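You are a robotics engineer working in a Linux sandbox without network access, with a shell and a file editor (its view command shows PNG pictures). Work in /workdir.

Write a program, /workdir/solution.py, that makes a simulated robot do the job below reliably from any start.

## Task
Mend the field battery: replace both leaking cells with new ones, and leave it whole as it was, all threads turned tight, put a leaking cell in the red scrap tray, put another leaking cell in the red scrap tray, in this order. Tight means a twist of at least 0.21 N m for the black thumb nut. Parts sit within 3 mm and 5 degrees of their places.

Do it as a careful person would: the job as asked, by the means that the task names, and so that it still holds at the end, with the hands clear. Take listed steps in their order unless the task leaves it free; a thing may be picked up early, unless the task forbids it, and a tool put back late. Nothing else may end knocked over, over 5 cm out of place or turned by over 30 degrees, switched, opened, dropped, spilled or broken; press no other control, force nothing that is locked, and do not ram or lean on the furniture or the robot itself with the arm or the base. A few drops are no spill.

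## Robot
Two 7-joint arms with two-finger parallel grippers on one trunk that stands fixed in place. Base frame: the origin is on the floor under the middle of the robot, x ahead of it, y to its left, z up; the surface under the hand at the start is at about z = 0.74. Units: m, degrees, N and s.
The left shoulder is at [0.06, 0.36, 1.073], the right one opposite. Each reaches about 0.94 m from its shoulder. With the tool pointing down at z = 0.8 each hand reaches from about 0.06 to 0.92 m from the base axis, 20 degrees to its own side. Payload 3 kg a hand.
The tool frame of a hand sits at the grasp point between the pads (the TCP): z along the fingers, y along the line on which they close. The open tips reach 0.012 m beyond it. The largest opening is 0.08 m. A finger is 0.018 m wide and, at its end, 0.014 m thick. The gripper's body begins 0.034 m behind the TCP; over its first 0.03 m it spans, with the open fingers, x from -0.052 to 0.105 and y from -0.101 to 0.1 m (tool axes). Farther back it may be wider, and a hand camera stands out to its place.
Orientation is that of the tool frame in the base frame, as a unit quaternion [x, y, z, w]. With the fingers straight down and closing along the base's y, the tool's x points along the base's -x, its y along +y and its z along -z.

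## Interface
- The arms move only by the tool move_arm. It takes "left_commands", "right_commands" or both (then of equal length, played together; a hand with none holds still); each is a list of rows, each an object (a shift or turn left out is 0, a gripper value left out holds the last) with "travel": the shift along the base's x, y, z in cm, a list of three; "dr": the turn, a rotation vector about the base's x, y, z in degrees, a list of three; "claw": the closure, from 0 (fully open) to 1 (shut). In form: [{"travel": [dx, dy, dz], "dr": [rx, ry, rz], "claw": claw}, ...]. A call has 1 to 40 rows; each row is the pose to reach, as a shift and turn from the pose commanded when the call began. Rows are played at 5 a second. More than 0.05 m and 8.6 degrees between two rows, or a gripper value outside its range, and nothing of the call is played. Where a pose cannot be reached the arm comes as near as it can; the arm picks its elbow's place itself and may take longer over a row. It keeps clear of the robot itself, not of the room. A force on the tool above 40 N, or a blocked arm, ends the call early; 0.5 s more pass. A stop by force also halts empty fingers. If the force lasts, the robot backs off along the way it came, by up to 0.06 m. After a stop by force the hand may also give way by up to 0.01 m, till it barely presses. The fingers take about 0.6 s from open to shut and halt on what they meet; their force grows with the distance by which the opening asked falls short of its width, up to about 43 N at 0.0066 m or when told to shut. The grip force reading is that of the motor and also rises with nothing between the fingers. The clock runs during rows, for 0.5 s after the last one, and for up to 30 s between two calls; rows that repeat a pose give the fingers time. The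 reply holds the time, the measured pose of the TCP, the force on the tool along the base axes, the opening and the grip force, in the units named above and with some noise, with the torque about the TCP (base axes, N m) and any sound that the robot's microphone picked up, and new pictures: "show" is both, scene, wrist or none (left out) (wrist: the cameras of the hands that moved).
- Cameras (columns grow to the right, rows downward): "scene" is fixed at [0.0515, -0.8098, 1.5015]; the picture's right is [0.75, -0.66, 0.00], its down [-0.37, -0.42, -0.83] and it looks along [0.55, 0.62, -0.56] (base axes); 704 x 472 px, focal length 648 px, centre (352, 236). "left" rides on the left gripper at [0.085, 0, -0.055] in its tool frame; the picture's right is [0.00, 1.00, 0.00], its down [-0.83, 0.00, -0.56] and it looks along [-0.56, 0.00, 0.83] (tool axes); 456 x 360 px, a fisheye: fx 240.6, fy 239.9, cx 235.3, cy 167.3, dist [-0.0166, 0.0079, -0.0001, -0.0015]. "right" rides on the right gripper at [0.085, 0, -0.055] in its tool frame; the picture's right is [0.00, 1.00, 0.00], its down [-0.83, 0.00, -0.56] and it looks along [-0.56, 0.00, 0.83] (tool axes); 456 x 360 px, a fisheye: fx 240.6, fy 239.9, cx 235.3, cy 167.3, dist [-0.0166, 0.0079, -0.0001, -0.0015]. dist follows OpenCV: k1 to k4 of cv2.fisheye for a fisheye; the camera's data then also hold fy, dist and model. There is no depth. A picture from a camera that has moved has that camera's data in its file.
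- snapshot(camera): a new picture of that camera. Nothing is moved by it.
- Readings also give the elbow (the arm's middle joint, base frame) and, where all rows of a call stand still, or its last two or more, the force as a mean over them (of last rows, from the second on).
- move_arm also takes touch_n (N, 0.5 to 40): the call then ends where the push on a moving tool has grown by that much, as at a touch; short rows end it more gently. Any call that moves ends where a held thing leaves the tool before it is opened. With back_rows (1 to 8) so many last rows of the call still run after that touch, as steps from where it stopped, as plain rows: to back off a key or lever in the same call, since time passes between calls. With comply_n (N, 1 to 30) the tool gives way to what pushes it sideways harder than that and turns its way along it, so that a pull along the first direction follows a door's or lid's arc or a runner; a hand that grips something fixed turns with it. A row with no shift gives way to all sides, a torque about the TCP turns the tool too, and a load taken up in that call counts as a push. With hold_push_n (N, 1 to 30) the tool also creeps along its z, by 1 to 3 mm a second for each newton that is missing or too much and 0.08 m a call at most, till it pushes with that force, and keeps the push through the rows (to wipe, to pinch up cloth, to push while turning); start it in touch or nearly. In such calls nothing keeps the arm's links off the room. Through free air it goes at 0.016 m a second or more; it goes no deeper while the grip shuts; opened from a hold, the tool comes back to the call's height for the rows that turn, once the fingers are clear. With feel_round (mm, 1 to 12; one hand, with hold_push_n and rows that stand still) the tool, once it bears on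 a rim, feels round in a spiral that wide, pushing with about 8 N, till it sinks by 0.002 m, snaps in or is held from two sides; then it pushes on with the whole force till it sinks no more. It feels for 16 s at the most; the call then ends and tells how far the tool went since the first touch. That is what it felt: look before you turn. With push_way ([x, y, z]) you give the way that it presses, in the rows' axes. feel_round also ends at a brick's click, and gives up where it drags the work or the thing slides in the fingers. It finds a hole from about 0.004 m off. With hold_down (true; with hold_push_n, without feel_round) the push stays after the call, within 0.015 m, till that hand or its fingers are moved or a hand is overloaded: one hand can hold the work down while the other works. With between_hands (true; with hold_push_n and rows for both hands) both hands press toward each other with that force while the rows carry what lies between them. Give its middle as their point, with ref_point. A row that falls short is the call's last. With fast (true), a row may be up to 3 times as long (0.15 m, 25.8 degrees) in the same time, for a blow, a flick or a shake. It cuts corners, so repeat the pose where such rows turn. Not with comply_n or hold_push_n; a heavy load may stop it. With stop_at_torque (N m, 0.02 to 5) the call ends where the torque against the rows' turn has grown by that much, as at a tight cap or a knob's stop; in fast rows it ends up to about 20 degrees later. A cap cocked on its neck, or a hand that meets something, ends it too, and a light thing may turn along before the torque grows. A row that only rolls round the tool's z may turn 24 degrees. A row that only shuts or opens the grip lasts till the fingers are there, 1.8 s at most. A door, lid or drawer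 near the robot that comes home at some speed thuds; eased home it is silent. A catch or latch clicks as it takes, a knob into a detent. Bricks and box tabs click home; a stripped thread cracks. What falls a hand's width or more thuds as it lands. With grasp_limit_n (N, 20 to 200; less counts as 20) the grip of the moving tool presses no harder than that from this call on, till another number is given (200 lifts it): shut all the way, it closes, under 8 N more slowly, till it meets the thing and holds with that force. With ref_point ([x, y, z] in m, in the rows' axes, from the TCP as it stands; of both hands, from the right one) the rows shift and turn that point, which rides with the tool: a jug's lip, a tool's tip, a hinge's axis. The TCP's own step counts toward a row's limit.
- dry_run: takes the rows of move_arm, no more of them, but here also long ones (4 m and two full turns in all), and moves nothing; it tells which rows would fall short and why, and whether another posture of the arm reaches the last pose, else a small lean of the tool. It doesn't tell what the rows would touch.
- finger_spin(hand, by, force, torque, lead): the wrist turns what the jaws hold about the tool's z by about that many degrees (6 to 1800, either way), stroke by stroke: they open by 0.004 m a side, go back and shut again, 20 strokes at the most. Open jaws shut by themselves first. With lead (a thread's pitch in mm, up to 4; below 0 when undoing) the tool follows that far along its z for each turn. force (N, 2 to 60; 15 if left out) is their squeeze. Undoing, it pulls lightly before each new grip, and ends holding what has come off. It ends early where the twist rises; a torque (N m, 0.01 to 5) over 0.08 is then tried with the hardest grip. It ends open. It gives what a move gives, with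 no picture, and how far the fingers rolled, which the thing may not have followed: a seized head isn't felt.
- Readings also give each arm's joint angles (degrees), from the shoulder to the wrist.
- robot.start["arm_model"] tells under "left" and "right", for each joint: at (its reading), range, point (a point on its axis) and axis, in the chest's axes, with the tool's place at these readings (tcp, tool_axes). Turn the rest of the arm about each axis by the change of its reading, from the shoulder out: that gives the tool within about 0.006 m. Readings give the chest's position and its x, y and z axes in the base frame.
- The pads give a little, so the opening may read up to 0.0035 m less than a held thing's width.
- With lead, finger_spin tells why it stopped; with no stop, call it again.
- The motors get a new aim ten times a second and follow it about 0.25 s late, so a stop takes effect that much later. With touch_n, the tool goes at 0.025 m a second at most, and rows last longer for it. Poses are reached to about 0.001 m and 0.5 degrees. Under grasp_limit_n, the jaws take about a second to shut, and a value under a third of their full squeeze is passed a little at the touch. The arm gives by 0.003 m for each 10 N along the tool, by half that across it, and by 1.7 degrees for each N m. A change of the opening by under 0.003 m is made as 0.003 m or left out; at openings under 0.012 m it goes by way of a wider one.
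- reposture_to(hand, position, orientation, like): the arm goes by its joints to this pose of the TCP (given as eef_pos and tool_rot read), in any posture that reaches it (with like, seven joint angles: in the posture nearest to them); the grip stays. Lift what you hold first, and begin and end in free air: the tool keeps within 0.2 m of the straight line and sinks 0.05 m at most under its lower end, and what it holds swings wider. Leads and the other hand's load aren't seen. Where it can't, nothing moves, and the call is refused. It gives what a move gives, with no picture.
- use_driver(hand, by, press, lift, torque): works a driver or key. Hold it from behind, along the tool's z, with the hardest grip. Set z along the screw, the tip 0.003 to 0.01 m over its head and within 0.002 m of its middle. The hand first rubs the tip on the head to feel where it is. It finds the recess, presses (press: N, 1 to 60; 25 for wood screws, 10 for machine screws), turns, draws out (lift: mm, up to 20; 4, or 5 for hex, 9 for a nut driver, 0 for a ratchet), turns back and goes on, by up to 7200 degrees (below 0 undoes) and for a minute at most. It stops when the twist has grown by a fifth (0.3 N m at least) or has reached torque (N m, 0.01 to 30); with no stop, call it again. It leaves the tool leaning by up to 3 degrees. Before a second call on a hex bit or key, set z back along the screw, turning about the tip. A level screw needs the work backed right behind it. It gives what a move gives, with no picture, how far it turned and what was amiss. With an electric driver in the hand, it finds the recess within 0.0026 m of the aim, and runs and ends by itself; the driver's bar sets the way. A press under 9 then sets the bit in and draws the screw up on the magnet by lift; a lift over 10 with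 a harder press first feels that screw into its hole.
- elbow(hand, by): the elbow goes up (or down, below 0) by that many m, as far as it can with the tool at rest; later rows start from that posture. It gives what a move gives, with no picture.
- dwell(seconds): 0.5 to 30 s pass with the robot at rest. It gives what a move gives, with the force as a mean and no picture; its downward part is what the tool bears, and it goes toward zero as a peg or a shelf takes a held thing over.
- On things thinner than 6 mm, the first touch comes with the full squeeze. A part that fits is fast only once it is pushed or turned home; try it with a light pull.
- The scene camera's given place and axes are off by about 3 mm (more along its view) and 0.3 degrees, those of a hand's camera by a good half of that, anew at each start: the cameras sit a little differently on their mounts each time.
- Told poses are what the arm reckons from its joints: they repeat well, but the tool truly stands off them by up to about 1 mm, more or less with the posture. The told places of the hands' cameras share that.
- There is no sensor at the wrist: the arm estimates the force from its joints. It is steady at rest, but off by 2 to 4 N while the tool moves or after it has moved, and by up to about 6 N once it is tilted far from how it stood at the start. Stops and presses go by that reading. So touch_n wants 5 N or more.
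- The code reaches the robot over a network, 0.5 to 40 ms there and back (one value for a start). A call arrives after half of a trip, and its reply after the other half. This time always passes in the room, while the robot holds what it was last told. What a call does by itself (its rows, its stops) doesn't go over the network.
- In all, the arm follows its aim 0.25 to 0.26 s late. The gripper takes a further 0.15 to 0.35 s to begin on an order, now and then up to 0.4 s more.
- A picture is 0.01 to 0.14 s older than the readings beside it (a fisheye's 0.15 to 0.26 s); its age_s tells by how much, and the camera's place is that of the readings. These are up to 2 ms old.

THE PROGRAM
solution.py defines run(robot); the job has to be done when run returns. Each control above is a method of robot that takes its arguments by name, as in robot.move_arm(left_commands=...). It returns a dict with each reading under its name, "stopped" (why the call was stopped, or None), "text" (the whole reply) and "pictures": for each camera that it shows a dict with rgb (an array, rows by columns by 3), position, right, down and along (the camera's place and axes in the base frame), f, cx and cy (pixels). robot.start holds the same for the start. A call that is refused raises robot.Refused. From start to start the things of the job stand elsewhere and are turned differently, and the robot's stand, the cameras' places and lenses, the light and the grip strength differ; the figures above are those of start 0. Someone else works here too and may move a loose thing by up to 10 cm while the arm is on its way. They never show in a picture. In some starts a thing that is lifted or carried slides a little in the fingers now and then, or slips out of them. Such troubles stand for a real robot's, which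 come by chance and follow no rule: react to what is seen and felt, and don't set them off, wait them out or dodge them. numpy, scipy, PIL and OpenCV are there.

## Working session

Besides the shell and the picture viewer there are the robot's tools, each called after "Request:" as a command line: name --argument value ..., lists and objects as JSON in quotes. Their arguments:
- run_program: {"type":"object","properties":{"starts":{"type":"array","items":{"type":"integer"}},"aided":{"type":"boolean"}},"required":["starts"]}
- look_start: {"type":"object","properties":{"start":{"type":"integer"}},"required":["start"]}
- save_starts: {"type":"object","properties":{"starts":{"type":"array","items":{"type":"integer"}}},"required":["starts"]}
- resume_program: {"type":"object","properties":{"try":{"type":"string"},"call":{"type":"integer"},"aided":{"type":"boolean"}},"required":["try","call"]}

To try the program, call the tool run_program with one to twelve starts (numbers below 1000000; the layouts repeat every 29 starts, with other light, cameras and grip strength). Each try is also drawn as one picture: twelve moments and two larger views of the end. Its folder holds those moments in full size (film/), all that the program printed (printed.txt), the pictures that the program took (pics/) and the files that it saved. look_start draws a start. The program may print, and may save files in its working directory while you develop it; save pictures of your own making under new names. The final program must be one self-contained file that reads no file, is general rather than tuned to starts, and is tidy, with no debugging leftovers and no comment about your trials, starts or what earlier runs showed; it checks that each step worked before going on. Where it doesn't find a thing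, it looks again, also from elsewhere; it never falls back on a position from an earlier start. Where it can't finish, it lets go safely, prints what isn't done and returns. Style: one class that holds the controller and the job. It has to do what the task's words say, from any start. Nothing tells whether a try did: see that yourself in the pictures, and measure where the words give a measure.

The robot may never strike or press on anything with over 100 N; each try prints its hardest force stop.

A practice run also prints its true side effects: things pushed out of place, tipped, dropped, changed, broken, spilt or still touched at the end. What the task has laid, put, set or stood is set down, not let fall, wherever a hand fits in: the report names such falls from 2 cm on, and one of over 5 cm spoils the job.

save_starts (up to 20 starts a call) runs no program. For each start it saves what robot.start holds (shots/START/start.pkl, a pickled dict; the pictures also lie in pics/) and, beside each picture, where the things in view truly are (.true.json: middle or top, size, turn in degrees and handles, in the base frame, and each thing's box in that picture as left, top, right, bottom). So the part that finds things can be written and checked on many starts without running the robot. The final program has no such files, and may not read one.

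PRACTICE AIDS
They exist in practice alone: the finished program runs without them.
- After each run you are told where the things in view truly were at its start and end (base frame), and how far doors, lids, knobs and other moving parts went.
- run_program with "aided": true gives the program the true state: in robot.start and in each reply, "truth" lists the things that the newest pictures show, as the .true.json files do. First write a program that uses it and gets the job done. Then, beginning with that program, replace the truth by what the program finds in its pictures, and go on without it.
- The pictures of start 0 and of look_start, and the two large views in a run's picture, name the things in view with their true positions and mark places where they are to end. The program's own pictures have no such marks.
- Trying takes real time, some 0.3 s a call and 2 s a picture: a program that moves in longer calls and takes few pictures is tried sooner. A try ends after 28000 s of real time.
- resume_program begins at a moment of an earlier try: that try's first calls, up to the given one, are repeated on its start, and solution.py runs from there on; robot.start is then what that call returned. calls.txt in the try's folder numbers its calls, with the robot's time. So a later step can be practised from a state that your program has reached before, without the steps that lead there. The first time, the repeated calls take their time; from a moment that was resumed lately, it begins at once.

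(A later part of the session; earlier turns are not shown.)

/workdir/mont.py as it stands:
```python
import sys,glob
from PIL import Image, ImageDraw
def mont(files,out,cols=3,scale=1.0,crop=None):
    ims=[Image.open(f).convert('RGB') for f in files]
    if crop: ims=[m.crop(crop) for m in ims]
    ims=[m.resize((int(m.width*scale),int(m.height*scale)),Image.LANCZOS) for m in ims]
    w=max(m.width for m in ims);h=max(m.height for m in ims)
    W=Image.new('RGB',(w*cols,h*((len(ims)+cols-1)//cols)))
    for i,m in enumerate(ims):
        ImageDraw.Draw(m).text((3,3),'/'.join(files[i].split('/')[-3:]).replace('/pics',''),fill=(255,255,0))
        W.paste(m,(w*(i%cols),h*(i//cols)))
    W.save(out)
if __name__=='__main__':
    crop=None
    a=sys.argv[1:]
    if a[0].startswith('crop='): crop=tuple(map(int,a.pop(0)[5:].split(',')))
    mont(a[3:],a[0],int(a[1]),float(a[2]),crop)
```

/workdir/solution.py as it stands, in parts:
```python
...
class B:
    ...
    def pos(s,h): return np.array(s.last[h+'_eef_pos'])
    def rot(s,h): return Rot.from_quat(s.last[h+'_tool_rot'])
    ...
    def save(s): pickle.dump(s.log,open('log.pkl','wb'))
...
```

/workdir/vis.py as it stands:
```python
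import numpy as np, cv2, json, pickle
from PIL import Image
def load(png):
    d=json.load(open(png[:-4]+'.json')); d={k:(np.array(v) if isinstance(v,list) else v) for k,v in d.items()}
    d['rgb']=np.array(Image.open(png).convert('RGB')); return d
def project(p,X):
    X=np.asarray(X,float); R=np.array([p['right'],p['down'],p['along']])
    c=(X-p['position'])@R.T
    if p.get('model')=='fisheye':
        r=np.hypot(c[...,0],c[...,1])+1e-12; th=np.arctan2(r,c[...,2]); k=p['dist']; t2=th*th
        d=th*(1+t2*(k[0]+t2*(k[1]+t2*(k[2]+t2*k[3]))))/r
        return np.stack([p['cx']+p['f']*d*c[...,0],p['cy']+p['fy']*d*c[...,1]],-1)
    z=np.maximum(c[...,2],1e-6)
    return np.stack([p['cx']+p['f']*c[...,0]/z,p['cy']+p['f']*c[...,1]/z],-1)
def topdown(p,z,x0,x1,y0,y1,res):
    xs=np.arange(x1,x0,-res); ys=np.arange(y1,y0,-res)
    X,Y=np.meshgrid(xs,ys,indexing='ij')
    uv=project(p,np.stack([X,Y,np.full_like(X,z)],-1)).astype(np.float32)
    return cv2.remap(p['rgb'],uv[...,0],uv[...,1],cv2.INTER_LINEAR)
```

View /workdir/v/a.png

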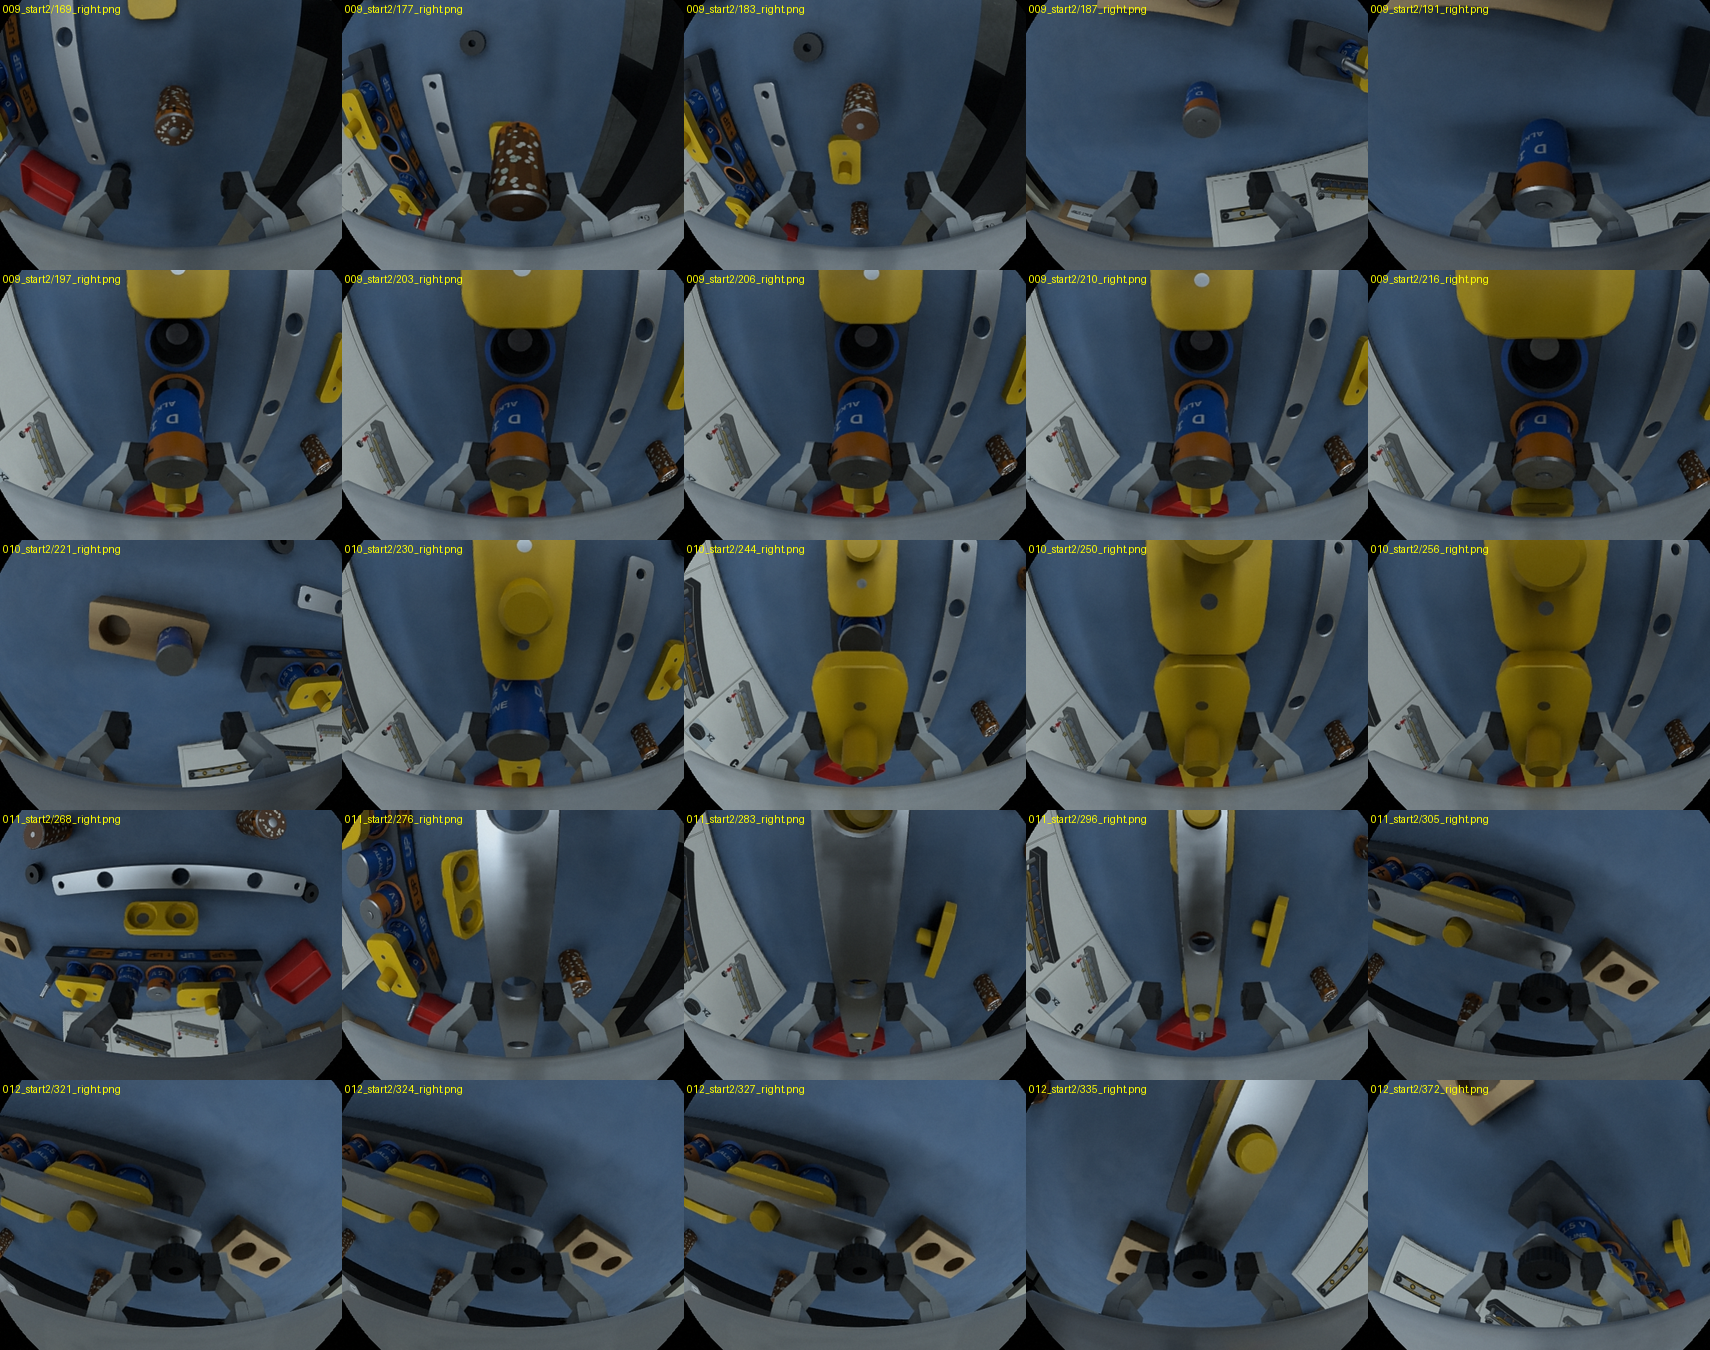

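```bash
cd /workdir && python3 - <<'E'
import pickle,json,glob
L=pickle.load(open('runs/008_start2/log.pkl','rb'))
print(len(L)); t,c,r,l=L[3]; print(t,c,r.keys(),{k:(v if k!='rgb' else v.shape) for k,v in r['pictures'][c].items()}); print(r['text']); print(r['taken']); print({k:v for k,v in l.items() if k not in('truth','pictures')})
print(r['truth'][:2])
J=json.load(open('runs/016_start5/log.json')); print([(t,c) for t,c,_,_ in J]); print(sorted(glob.glob('runs/016_start5/pics/*.png')))
S=pickle.load(open('shots/0/start.pkl','rb')); print(S.keys()); print(S['arm_model']['right'])
E
python3 mont.py crop=130,90,340,330 v/a.png 4 2.1 runs/008_start2/pics/{141,152,146}_right.png runs/009_start2/pics/{191,197}_right.png runs/011_start2/pics/305_right.png runs/010_start2/pics/230_right.png runs/008_start2/pics/123_right.png
```

```text
22
 right dict_keys(['stopped', 'text', 'taken', 'truth', 'pictures']) {'position': array([ 0.6347, -0.084 ,  0.8841]), 'right': array([-1.e+00, -1.e-04, -0.e+00]), 'down': array([-0.    ,  0.8293,  0.5589]), 'along': array([-0.    ,  0.5589, -0.8293]), 'f': 240.6, 'cx': 235.3, 'cy': 167.3, 'fy': 239.9, 'dist': array([-0.0166,  0.0079, -0.0001, -0.0015]), 'model': 'fisheye', 'age_s': 0.211, 'rgb': (360, 456, 3)}
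taken

{'stopped': None, 'text': "t: 318.5\nleft_eef_pos: [0.4486, 0.3801, 1.0005]\nleft_tool_rot: [0.0, 1.0, 0.0, -0.002]\nleft_wrist_force: [0.0, -0.6, -0.9]\nleft_ft_torque: [0.02, -0.08, -0.05]\nleft_grip_width: 0.0481\nleft_grip_force: 0.0\nleft_joint angles: [34.5, -27.4, -37.9, 152.2, -20.9, 52.2, 13.2]\nleft_elbow: [0.0158, 0.451, 1.3832]\nright_eef_pos: [0.6349, 0.0003, 0.8285]\nright_tool_rot: [-0.706, 0.708, -0.002, -0.002]\nright_wrist_force: [-0.2, 1.3, 1.3]\nright_ft_torque: [-0.08, 0.2, 0.04]\nright_grip_width: 0.0517\nright_grip_force: 0.2\nright_joint angles: [10.7, 43.9, 24.6, 95.5, -24.0, 46.1, -43.7]\nright_elbow: [0.3221, -0.2749, 1.2489]\nright joints allow a turn about the tool's z of: [200.0, -180.0]\nchest position: [0.0, 0.0001, 1.073]\nchest axes: [[1.0, 0.0, 0.0], [0.0, 1.0, 0.0], [0.0, 0.0, 1.0]]", 't': 318.5, 'left_eef_pos': [0.4486, 0.3801, 1.0005], 'left_tool_rot': [0.0, 1.0, 0.0, -0.002], 'left_wrist_force': [0.0, -0.6, -0.9], 'left_ft_torque': [0.02, -0.08, -0.05], 'left_grip_width': 0.0481, 'left_grip_force': 0.0, 'left_joint angles': [34.5, -27.4, -37.9, 152.2, -20.9, 52.2, 13.2], 'left_elbow': [0.0158, 0.451, 1.3832], 'right_eef_pos': [0.6349, 0.0003, 0.8285], 'right_tool_rot': [-0.706, 0.708, -0.002, -0.002], 'right_wrist_force': [-0.2, 1.3, 1.3], 'right_ft_torque': [-0.08, 0.2, 0.04], 'right_grip_width': 0.0517, 'right_grip_force': 0.2, 'right_joint angles': [10.7, 43.9, 24.6, 95.5, -24.0, 46.1, -43.7], 'right_elbow': [0.3221, -0.2749, 1.2489], "right joints allow a turn about the tool's z of": [200.0, -180.0], 'chest position': [0.0, 0.0001, 1.073], 'chest axes': [[1.0, 0.0, 0.0], [0.0, 1.0, 0.0], [0.0, 0.0, 1.0]]}
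[{'name': 'blue dry cell', 'centre': [0.635, 0.069, 0.778], 'size': [0.033, 0.033, 0.061], 'yaw': -90.0, 'tilt': 180, 'foot_top_z': [0.748, 0.809]}, {'name': 'blue dry cell', 'centre': [0.701, -0.275, 0.77], 'size': [0.033, 0.033, 0.061], 'yaw': -118.0, 'tilt': 0, 'foot_top_z': [0.74, 0.801]}]
[('survey', 'left'), ('survey', 'right'), ('cal', 'left'), ('cal', 'left'), ('cal', 'left'), ('cal', 'left'), ('cal', 'right'), ('cal', 'right'), ('cal', 'right'), ('cal', 'right'), ('hover', 'right'), ('grip', 'right'), ('c0', 'right'), ('c1', 'right'), ('c2', 'right'), ('c3', 'right'), ('c4', 'right'), ('c5', 'right'), ('c6', 'right'), ('after', 'right')]
['runs/016_start5/pics/000_left.png', 'runs/016_start5/pics/000_right.png', 'runs/016_start5/pics/000_scene.png', 'runs/016_start5/pics/003_left.png', 'runs/016_start5/pics/004_right.png', 'runs/016_start5/pics/008_left.png', 'runs/016_start5/pics/010_left.png', 'runs/016_start5/pics/013_left.png', 'runs/016_start5/pics/015_left.png', 'runs/016_start5/pics/021_right.png', 'runs/016_start5/pics/023_right.png', 'runs/016_start5/pics/025_right.png', 'runs/016_start5/pics/028_right.png', 'runs/016_start5/pics/032_right.png', 'runs/016_start5/pics/037_right.png', 'runs/016_start5/pics/039_right.png', 'runs/016_start5/pics/041_right.png', 'runs/016_start5/pics/044_right.png', 'runs/016_start5/pics/046_right.png', 'runs/016_start5/pics/048_right.png', 'runs/016_start5/pics/051_right.png', 'runs/016_start5/pics/053_right.png', 'runs/016_start5/pics/058_right.png']
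dict_keys(['stopped', 'text', 't', 'left_eef_pos', 'left_tool_rot', 'left_wrist_force', 'left_ft_torque', 'left_grip_width', 'left_grip_force', 'left_joint angles', 'left_elbow', 'right_eef_pos', 'right_tool_rot', 'right_wrist_force', 'right_ft_torque', 'right_grip_width', 'right_grip_force', 'right_joint angles', 'right_elbow', 'chest position', 'chest axes', 'pictures', 'arm_model'])
{'at': [5.88, -17.5, 5.62, 142.02, 2.04, 55.37, 10.02], 'range': [[-164.0, 164.0], [-99.0, 99.0], [-164.0, 164.0], [6.0, 174.0], [-164.0, 164.0], [-33.0, 179.0], [-209.0, 119.0]], 'point': [[0.06, -0.36, 0.0], [0.06, -0.36, 0.0], [-0.0345, -0.3697, 0.3014], [0.0425, -0.3537, 0.3261], [0.3994, -0.2873, 0.176], [0.3994, -0.2873, 0.176], [0.4861, -0.2718, 0.0691]], 'axis': [[0.0, 0.0, 1.0], [-0.1025, 0.9947, 0.0], [-0.2991, -0.0308, 0.9537], [-0.1949, 0.9804, -0.0294], [0.8106, 0.1441, -0.5676], [-0.1751, 0.9845, -0.0002], [0.0009, 0.0, -1.0]], 'slides': [False, False, False, False, False, False, False], 'tcp': [0.4862, -0.2719, -0.0309], 'tool_axes': [[-1.0, -0.0011, -0.0009], [-0.0011, 1.0, 0.0], [0.0009, 0.0, -1.0]]}
```

View /workdir/v/a.png

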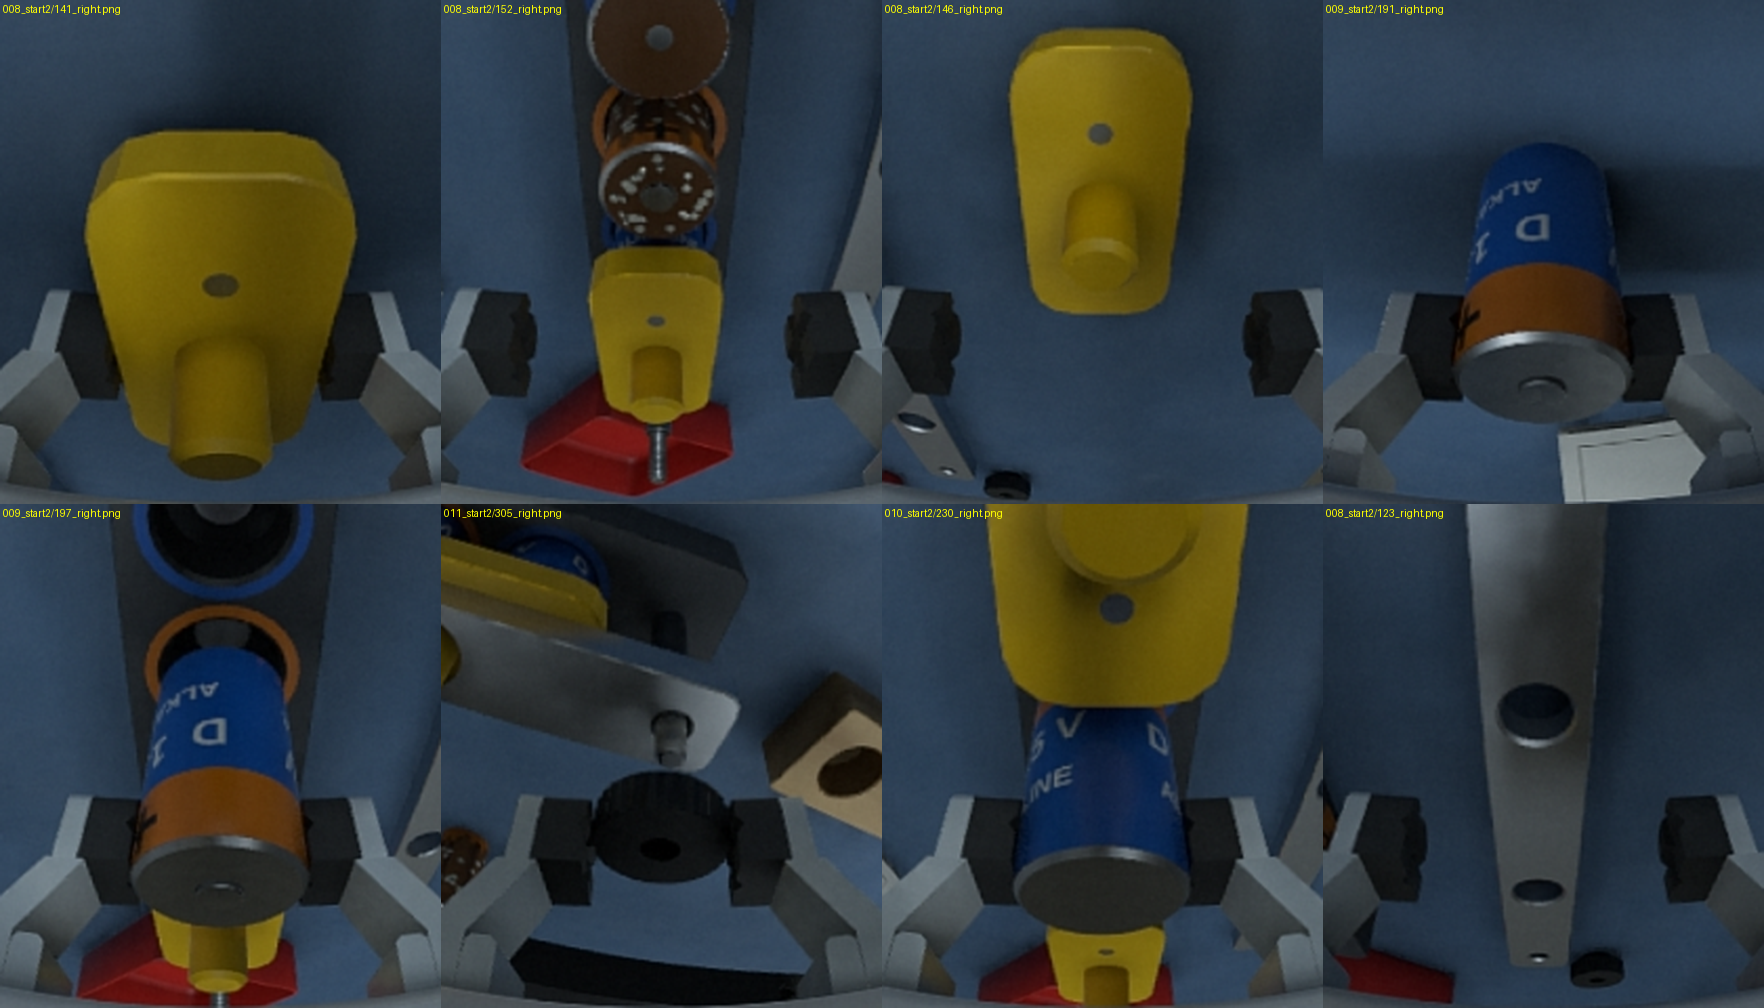

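```bash
mkdir -p /workdir/src && cd /workdir
cat > src/a_head.py <<'E'
"""Mends the field battery: swaps its two leaking cells and puts them in the scrap tray."""
from types import SimpleNamespace

import cv2
import numpy as np
from scipy.ndimage import map_coordinates
from scipy.spatial.transform import Rotation

BENCH = 0.74
UP = np.array([0.0, 0.0, 1.0])
FLIP = np.diag([1.0, -1.0, -1.0])

# A solid is an upright prism in its thing's own frame:
# (x, y, half length, half width, corner radius, bottom, top).
CELL = [(0, 0, .0163, .0163, .0163, -.0298, .0292)]
SOLIDS = {
    "new": CELL,
    "leaking": CELL,
    "nut": [(0, 0, .0148, .0148, .0148, -.0073, .0073)],
    "link": [(0, 0, .045, .021, .011, -.0065, .0063),
             (0, 0, .0085, .0085, .0085, .0065, .0275),
             (0, 0, .0065, .0065, .0065, .0275, .0295)],
    "bar": [(0, 0, .175, .0148, .004, -.0058, .0058)],
    "holder": [(0, 0, .18, .028, .004, 0, .03)]
              + [(x, 0, .004, .004, .004, .03, .094) for x in (-.16, .16)]
              + [(x, 0, .003, .003, .003, .094, .098) for x in (-.16, .16)],
    "tray": [(0, 0, .065, .055, .006, -.02, .02)],
    "block": [(0, 0, .062, .028, .003, -.015, .015)],
}
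POCKETS = (-.115, -.069, -.023, .023, .069, .115)
# A mark is a circle on a face: (x, z, radius, side it faces).
MARKS = {
    "nut": [(0, s * .0075, .004, s) for s in (-1, 1)],
    "link": [(x, .0065, .003, 1) for x in (-.023, .023)],
    "bar": [(x, s * .006, r, s) for s in (-1, 1)
            for x, r in ((-.16, .0055), (-.092, .01), (0, .01), (.092, .01), (.16, .0055))],
    "holder": [(x, .03, r, 1) for x in POCKETS for r in (.0185, .0215)],
}


E
cat > src/b_vision.py <<'E'
class BatteryMender:
    # ------------------------------------------------------------------ geometry

    @staticmethod
    def yawed(degrees):
        return Rotation.from_euler("z", degrees, degrees=True).as_matrix()

    @staticmethod
    def thing(kind, pos, rot=np.eye(3), solids=None):
        return SimpleNamespace(kind=kind, pos=np.array(pos, float), rot=np.array(rot),
                               solids=solids or SOLIDS[kind])

    @staticmethod
    def outline(solid, step):
        """Points round a solid's cross-section, and their outward normals."""
        x, y, a, b, r = solid[:5]
        points, normals = [], []
        count = max(3, round(r * np.pi / 2 / step))
        for k, (sx, sy) in enumerate(((1, 1), (-1, 1), (-1, -1), (1, -1))):
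            corner = np.array([x + sx * (a - r), y + sy * (b - r)])
            angle = (k + (np.arange(count) + .5) / count) * np.pi / 2
            out = np.c_[np.cos(angle), np.sin(angle)]
            points += list(corner + r * out)
            normals += list(out)
            side = np.array([-np.sin(k * np.pi / 2), np.cos(k * np.pi / 2)])
            length = 2 * ((b if k % 2 else a) - r)
            for along in np.arange(step / 2, length, step):
                points.append(corner + r * side + along * np.array([-side[1], side[0]]))
                normals.append(side)
        return np.array(points), np.array(normals)

    def edges(self, thing, eye, step):
        """Points on the lines that a thing shows to an eye, and the lines' directions."""
        seen_from = (eye - thing.pos) @ thing.rot
        points, ways = [], []

        def ring(solid, z):
            xy, out = self.outline(solid, step)
            points.extend(np.c_[xy, np.full(len(xy), z)])
            ways.extend(np.c_[-out[:, 1], out[:, 0], np.zeros(len(xy))])

        for solid in thing.solids:
            ring(solid, solid[5])
            ring(solid, solid[6])
            xy, out = self.outline(solid, min(step, solid[4] / 8) if solid[2] == solid[4] else step)
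            facing = ((seen_from[:2] - xy) * out).sum(1) > 0
            for i in np.flatnonzero(facing != np.roll(facing, 1)):
                for z in np.arange(solid[5] + step / 2, solid[6], step):
                    points.append(np.r_[(xy[i] + xy[i - 1]) / 2, z])
                    ways.append(UP)
        for x, z, r, side in MARKS.get(thing.kind, ()):
            if (seen_from[2] - z) * side > 0:
                ring((x, 0, r, r, r), z)
        return np.array(points) @ thing.rot.T + thing.pos, np.array(ways) @ thing.rot.T

    @staticmethod
    def hidden(points, eye, things, inset=0.0004):
        """Which points have a solid of these things between them and the eye."""
        angle = np.arange(16) * np.pi / 8
        planes = np.r_[np.c_[np.cos(angle), np.sin(angle), np.zeros(16)], [UP, -UP]]
        covered = np.zeros(len(points), bool)
        for thing in things:
            start = (points - thing.pos) @ thing.rot @ planes.T
            rate = (eye - thing.pos) @ thing.rot @ planes.T - start
            rate[np.abs(rate) < 1e-9] = 1e-9
            for x, y, a, b, r, bottom, top in thing.solids:
                reach = planes[:16, :2] @ (x, y) + np.abs(planes[:16, :2]) @ (a - r, b - r) + r * .98
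                crossing = (np.r_[reach, top, -bottom] - inset - start) / rate
                enters = np.where(rate < 0, crossing, 0).max(1)
                leaves = np.where(rate > 0, crossing, 1).min(1)
                covered |= enters < leaves
        return covered

    def gripper(self, tcp, tool, opening):
        """The fingers and the body as its own camera sees them."""
        half = opening / 2
        solids = [(-.01, 0, .05, .11, 0, -.06, -.036)]
        for side in (-1, 1):
            solids += [(0, side * (half + .0085), .0105, .0095, 0, -.014, .013),
                       (0, side * (half + .018), .0115, .013, 0, -.022, -.002),
                       (0, side * (half + .028), .0125, .016, 0, -.04, -.014)]
        return self.thing("gripper", tcp, tool, solids)

    # ------------------------------------------------------------------ pictures

    def make_view(self, picture, hand, tcp, tool, opening):
        light = np.log(cv2.GaussianBlur(picture["rgb"].astype(np.float32), (0, 0), .7) + 12)
        view = SimpleNamespace(
            hand=hand, told=picture, tcp=tcp, tool=tool, light=light,
            gripper=self.gripper(tcp, tool, opening))
        self.aim(view)
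        return view

    def aim(self, view):
        """Sets a view's camera pose: the told one, corrected by the measured mount error."""
        shift, turn = self.mount[view.hand][:3], self.mount[view.hand][3:]
        axes = np.array([view.told[name] for name in ("right", "down", "along")])
        view.eye = view.told["position"] + view.tool @ shift
        view.axes = Rotation.from_rotvec(view.tool @ turn).apply(axes)

    @staticmethod
    def project(view, points):
        lens = view.told
        x, y, z = np.moveaxis((points - view.eye) @ view.axes.T, -1, 0)
        radius = np.hypot(x, y) + 1e-12
        angle = np.arctan2(radius, z)
        bent = np.polyval(np.r_[lens["dist"][::-1], 1], np.minimum(angle, 1.3) ** 2) * angle / radius
        return np.stack([lens["cx"] + lens["f"] * bent * x, lens["cy"] + lens["fy"] * bent * y], -1)

    def in_sight(self, view, points, things):
        pixels = self.project(view, points)
        rows, columns = view.light.shape[:2]
        inside = (pixels > 4).all(1) & (pixels < (columns - 5, rows - 5)).all(1)
        inside &= np.hypot(*(pixels - (view.told["cx"], view.told["cy"])).T) < 1.03 * view.told["f"]
        return inside & ~self.hidden(points, view.eye, [view.gripper] + things)

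    @staticmethod
    def sample(image, pixels):
        flat = pixels.reshape(-1, pixels.shape[-2], 2).astype(np.float32)
        values = cv2.remap(image, flat[..., 0], flat[..., 1], cv2.INTER_LINEAR,
                           borderMode=cv2.BORDER_REPLICATE)
        return values.reshape(pixels.shape[:-1] + image.shape[2:])

    # ------------------------------------------------------------------ fitting shapes to edges

    def traces(self, view, group, others):
        """The group's visible edge points in a view, with their pixels and normals in the picture."""
        step = max(.0015, np.linalg.norm(group[0].pos - view.eye) / 60)
        points, ways = map(np.concatenate, zip(*(self.edges(t, view.eye, step) for t in group)))
        keep = self.in_sight(view, points, group + others)
        points, ways = points[keep], ways[keep]
        pixels = self.project(view, points)
        way = self.project(view, points + 1e-4 * ways) - pixels
        normals = way[:, ::-1] * (1, -1) / (np.linalg.norm(way, axis=1, keepdims=True) + 1e-12)
        return points, pixels, normals

    def contrast(self, view, pixels, normals, offsets):
        """How sharply the colour changes across each edge point, at offsets along its normal."""
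        along = normals[:, ::-1] * (1, -1)
        spots = pixels[:, None] + offsets[None, :, None] * normals[:, None]
        change = sum(self.sample(view.light, spots + (k * along + normals * .8)[:, None])
                     - self.sample(view.light, spots + (k * along - normals * .8)[:, None])
                     for k in (-1.5, 0, 1.5)) / 3
        grey = change.mean(-1, keepdims=True)
        return np.sqrt(grey[..., 0] ** 2 + 2 * ((change - grey) ** 2).sum(-1))

    def nearest_edges(self, view, pixels, normals, reach):
        """For each edge point, the offset to the picture's edge that suits it best, and its weight."""
        offsets = np.arange(-reach - 1, reach + 1.01, .5)
        sharp = self.contrast(view, pixels, normals, offsets)
        peak = (sharp[:, 1:-1] >= sharp[:, :-2]) & (sharp[:, 1:-1] > sharp[:, 2:])
        merit = peak * np.sqrt(sharp[:, 1:-1]) * np.exp(-.5 * (offsets[1:-1] / (.7 * reach)) ** 2)
        best, index = merit.argmax(1) + 1, np.arange(len(pixels))
        before, at, after = (sharp[index, best + k] for k in (-1, 0, 1))
        offset = offsets[best] + .25 * np.clip((before - after) / (before - 2 * at + after - 1e-9), -1, 1)
        return offset, np.clip((at - .03) / .12, 0, 1) * (merit.max(1) > 0)

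    def refine(self, views, group, others, slack, axes=np.eye(3), mount=False,
               reaches=(7, 5, 4, 3, 2.5, 2, 2)):
        """Moves a rigid group of things onto the edges in the views.

        slack is how far it may be off: along the given axes (m) and about them (degrees).
        With mount, the camera's own place on the hand is fitted too.
        Returns the share of its visible edges that the pictures bear out.
        """
        spread = np.r_[slack[:3], np.radians(slack[3:]),
                       np.array([.002, .002, .002, .004, .004, .004]) * mount]
        total = np.zeros(12)
        for reach in reaches:
            rows, gaps, weights = [], [], []
            for view in views:
                points, pixels, normals = self.traces(view, group, others)
                if len(points) < 8:
                    continue
                gap, weight = self.nearest_edges(view, pixels, normals, reach)
                slope = np.stack([((self.project(view, points + 1e-5 * e) - pixels) * normals).sum(1) / 1e-5
                                  for e in np.eye(3)], 1)
                rows.append(np.c_[slope @ axes, np.cross(points - group[0].pos, slope) @ axes,
                                  -slope @ view.tool, -np.cross(points - view.eye, slope) @ view.tool])
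                gaps.append(gap)
                weights.append(weight)
            if not rows:
                return 0.0
            rows, gaps, weights = np.concatenate(rows) * spread, np.concatenate(gaps), np.concatenate(weights)
            move = np.zeros(12)
            for scale in (reach, reach / 2, reach / 3):
                trust = weights / (1 + ((gaps - rows @ move) / scale) ** 2) ** 2 / 4
                move = np.linalg.solve(rows.T * trust @ rows + np.eye(12), rows.T * trust @ gaps - total)
            total += move
            move *= spread
            self.displace(group, axes @ move[:3], Rotation.from_rotvec(axes @ move[3:6]).as_matrix())
            if mount:
                self.mount[views[0].hand] += move[6:]
                for view in views:
                    self.aim(view)
        return float(np.mean((np.abs(gaps) < 1.3) * np.minimum(1, 2 * weights)))

    @staticmethod
    def displace(group, shift, turn=np.eye(3)):
        pivot = group[0].pos.copy()
        for thing in group:
            thing.pos = pivot + shift + turn @ (thing.pos - pivot)
            thing.rot = turn @ thing.rot

E
cat > dev.py <<'E'
import numpy as np, cv2, json, pickle, glob, re
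from PIL import Image
from scipy.spatial.transform import Rotation as Rot
from vis import load
def module(parts=None):
    import types
    m=types.ModuleType('m'); src=''.join(open(f).read() for f in (parts or sorted(glob.glob('src/[a-y]*.py'))))
    exec(compile(src,'solution_dev','exec'),m.__dict__); return m
def bare(m):
    s=m.BatteryMender.__new__(m.BatteryMender); s.mount={h:np.zeros(6) for h in('left','right')}; return s
def probe(run):
    J=json.load(open(run+'/log.json')); F=sorted(glob.glob(run+'/pics/*.png'))[3:]
    return [(t,c,load(f),tr,l) for (t,c,tr,l),f in zip(J,F)]
def pk(run):
    return [(t,c,r['pictures'][c],r.get('truth'),l) for t,c,r,l in pickle.load(open(run+'/log.pkl','rb'))]
def view(s,e):
    t,c,p,tr,l=e
    return s.make_view(p,c,np.array(l[c+'_eef_pos']),Rot.from_quat(l[c+'_tool_rot']).as_matrix(),l[c+'_grip_width'])
def overlay(s,v,groups,others=(),z=2,box=None):
    im=cv2.resize(v.told['rgb'],None,fx=z,fy=z,interpolation=cv2.INTER_CUBIC)
    im=(255*(im/255.)**.75).astype(np.uint8)
    for g in groups:
        o=[t for h in groups if h is not g for t in h]+list(others)
        P,px,n=s.traces(v,g,o)
        if not len(P): continue
        gap,w=s.nearest_edges(v,px,n,2)
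        for p,a,b in zip(px,gap,w):
            cv2.circle(im,tuple(np.round(((p+.5)*z-.5)*16).astype(int)),14,(0,255,0) if abs(a)<1.3 and b>.3 else (255,0,255),-1,cv2.LINE_AA,4)
    if box is not None: im=im[box[1]*z:box[3]*z,box[0]*z:box[2]*z]
    return im
def sheet(ims,out,cols):
    h=max(i.shape[0] for i in ims);w=max(i.shape[1] for i in ims)
    W=np.zeros((h*((len(ims)+cols-1)//cols),w*cols,3),np.uint8)
    for k,i in enumerate(ims): W[h*(k//cols):h*(k//cols)+i.shape[0],w*(k%cols):w*(k%cols)+i.shape[1]]=i
    Image.fromarray(W).save(out)
def battery(s,m,c,yaw=90,parts='hclbn'):
    R=s.yawed(yaw); c=np.array([c[0],c[1],.74]); T=[s.thing('holder',c,R)]
    at=lambda u,z:c+R@[u,0,z]
    for i,u in enumerate(m.POCKETS): T.append(s.thing('new',at(u,.0383),R@(m.FLIP if i%2==0 else np.eye(3))))
    for u in(-.092,0,.092): T.append(s.thing('link',at(u,.0675),R))
    T.append(s.thing('bar',at(0,.08),R))
    for u in(-.16,.16): T.append(s.thing('nut',at(u,.0935),R))
    return T
E
cat > t1.py <<'E'
from dev import *
import time
m=module(); ims=[]
for run in sorted(glob.glob('runs/01[56]_*')):
    s=bare(m); E=probe(run)
    c=[t for e in E for t in e[3] if t['name']=='clamp bar'][0]['centre']
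    for h in('left','right'):
        V=[view(s,e) for e in E if e[0]=='cal' and e[1]==h]
        B=battery(s,m,c); t0=time.time()
        q=s.refine(V,B,[],np.array([.003,.003,.002,0,0,2]),mount=True,reaches=(8,6,5,4,3,2.5,2,2))
        out=[]
        for v in V:
            b=battery(s,m,c); s.refine([v],b,[],np.array([.003,.003,0,0,0,2])); out.append(np.round((b[0].pos-B[0].pos)[:2]*1000,1).tolist())
        print(run[5:],h[0],round(q,2),np.round((B[0].pos-[c[0],c[1],.74])*1000,1),round(np.degrees(np.arctan2(B[0].rot[1,0],B[0].rot[0,0]))-90,2),np.round(s.mount[h][:3]*1000,1),np.round(np.degrees(s.mount[h][3:]),2),out,round(time.time()-t0,1))
        if run.endswith('start5') and h=='right': ims=[overlay(s,v,[B]) for v in V]
sheet(ims,'v/a.png',2)
E
python3 t1.py
```

```text
015_start0 l 0.85 [-0.5 -0.  -2.5] 0.04 [ 2.1  1.2 -2.4] [-0.03  0.44 -0.14] [[-0.9, 0.2], [-0.7, -0.1], [-0.1, -0.5], [1.4, 0.1]] 2.3
015_start0 r 0.83 [-0.8  0.8 -0.5] 0.34 [-0.2  0.4 -0.5] [ 0.06  0.36 -0.38] [[-0.3, 0.1], [-0.2, -0.2], [0.2, -0.2], [0.2, 0.0]] 2.2
015_start1 l 0.8 [-0.7 -0.6  1.4] -0.34 [-3.5  1.5  1.4] [-0.01  0.33  0.2 ] [[0.4, 0.1], [0.3, -0.5], [0.0, -0.2], [-0.7, -0.3]] 2.3
015_start1 r 0.87 [-0.7  0.3  0.8] 0.14 [-0.1 -0.1  0.7] [-0.03  0.23 -0.24] [[0.3, -0.0], [0.1, 0.0], [0.1, 0.1], [-0.5, -0.1]] 2.2
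015_start3 l 0.86 [ 0.8 -0.2 -0.5] 0.24 [-1.2  1.3 -0.5] [-0.01  0.52 -0.36] [[-0.1, 0.1], [-0.2, -0.3], [-0.0, 0.3], [0.2, -0.2]] 2.3
015_start3 r 0.81 [-0.   0.3 -1.4] 0.06 [-2.1 -0.8 -1.4] [-0.13  0.41  0.09] [[-0.6, -0.4], [-0.5, -0.2], [-0.1, -0.4], [0.7, 0.8]] 2.2
015_start4 l 0.86 [-0.2  0.  -1.1] -0.34 [ 1.4  0.8 -1. ] [-0.02  0.21  0.22] [[-0.6, 0.1], [-0.3, 0.2], [-0.1, -0.1], [0.7, -0.1]] 2.2
015_start4 r 0.86 [ 0.9  0.1 -0.5] -0.39 [-1.6 -0.1 -0.5] [-0.05  0.53  0.1 ] [[-0.1, -0.4], [-0.3, 0.5], [0.1, -0.4], [0.2, 0.2]] 2.2
016_start10 l 0.83 [-0.6 -0.  -1.1] -0.19 [-0.3  1.5 -1.1] [-0.02  0.4   0.03] [[-0.5, 0.3], [-0.3, 0.1], [-0.1, 0.1], [0.7, -0.3]] 2.2
016_start10 r 0.88 [ 0.   0.8 -0.1] 0.06 [-1.  -0.6 -0.1] [ 0.11  0.24 -0.14] [[-0.1, -0.4], [-0.1, 0.1], [0.0, -0.0], [0.0, 0.2]] 2.2
016_start11 l 0.85 [-0.2  0.  -0.2] 0.08 [-2.6  1.  -0.2] [ 0.01  0.51 -0.09] [[-0.1, 0.4], [-0.1, -0.1], [-0.1, 0.1], [0.1, -0.3]] 2.2
016_start11 r 0.85 [-0.6 -0.2 -1.6] 0.13 [-1.1  0.4 -1.6] [-0.09  0.28 -0.24] [[-0.6, -0.5], [-0.5, 0.4], [0.1, -0.6], [0.7, 0.4]] 2.3
016_start12 l 0.83 [-0.8 -0.4 -0.9] -0.14 [-0.6  0.1 -0.9] [-0.02  0.41  0.28] [[-0.5, 0.3], [-0.3, -0.1], [-0.1, -0.1], [0.5, 0.0]] 2.2
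016_start12 r 0.84 [ 0.1  0.6 -0.3] 0.09 [-2.9  0.  -0.3] [-0.07  0.4   0.16] [[-0.1, -0.2], [-0.2, 0.2], [0.0, -0.5], [0.2, 0.3]] 2.3
016_start5 l 0.89 [-1.1 -0.5 -0.2] -0.14 [-0.6 -0.1 -0.2] [-0.18  0.07  0.45] [[-0.2, 0.1], [0.0, 0.2], [-0.1, 0.3], [0.1, -0.2]] 2.2
016_start5 r 0.87 [-0.6  0.4 -0.2] 0.11 [-0.1  0.8 -0.2] [ 0.04  0.3  -0.23] [[-0.1, -0.3], [-0.2, 0.1], [0.1, 0.1], [0.1, -0.1]] 2.2
016_start6 l 0.87 [-0.5 -0.6 -0.9] -0.11 [ 0.1  2.8 -0.9] [-0.27  0.44 -0.01] [[-0.4, -0.3], [-0.3, -0.2], [0.0, 0.1], [0.3, -0.0]] 2.2
016_start6 r 0.84 [-0.2 -0.3 -0.5] -0.1 [ 0.2  0.6 -0.5] [ 0.04  0.49 -0.1 ] [[-0.2, -0.1], [-0.3, 0.3], [0.2, -0.5], [0.0, -0.0]] 2.2
016_start7 l 0.85 [-0.6  1.1 -0.8] -0.18 [ 1.3  0.5 -0.8] [-0.09  0.39  0.38] [[-0.5, 0.1], [-0.2, 0.5], [-0.2, 0.1], [0.5, -0.2]] 2.2
016_start7 r 0.81 [-1.3  1.5  0.6] 0.36 [ 0.1 -0.   0.5] [ 0.17  0.3  -0.29] [[0.1, -0.1], [-0.0, -0.1], [0.2, 0.3], [-0.3, -0.3]] 2.2
016_start8 l 0.89 [0.1 0.1 1.5] -0.1 [-1.3  1.3  1.5] [0.02 0.37 0.14] [[0.5, -0.5], [0.4, -0.4], [-0.0, -0.2], [-0.7, -0.3]] 2.2
016_start8 r 0.86 [-0.  -0.7 -0.9] 0.09 [-0.1  1.7 -0.9] [-0.1   0.43 -0.15] [[-0.4, -0.2], [-0.4, 0.3], [0.2, -0.8], [0.3, 0.1]] 2.2
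016_start9 l 0.88 [0.9 0.2 0. ] -0.0 [-0.5 -0.2  0. ] [ 0.07  0.58 -0.08] [[0.0, 0.1], [-0.1, -0.1], [-0.0, 0.2], [-0.0, -0.2]] 2.3
016_start9 r 0.85 [ 0.3  0.5 -0.1] -0.04 [-1.8 -1.5 -0.1] [ 0.16  0.22 -0.21] [[-0.1, -0.2], [-0.1, 0.1], [0.1, -0.3], [0.0, 0.0]] 2.3
```

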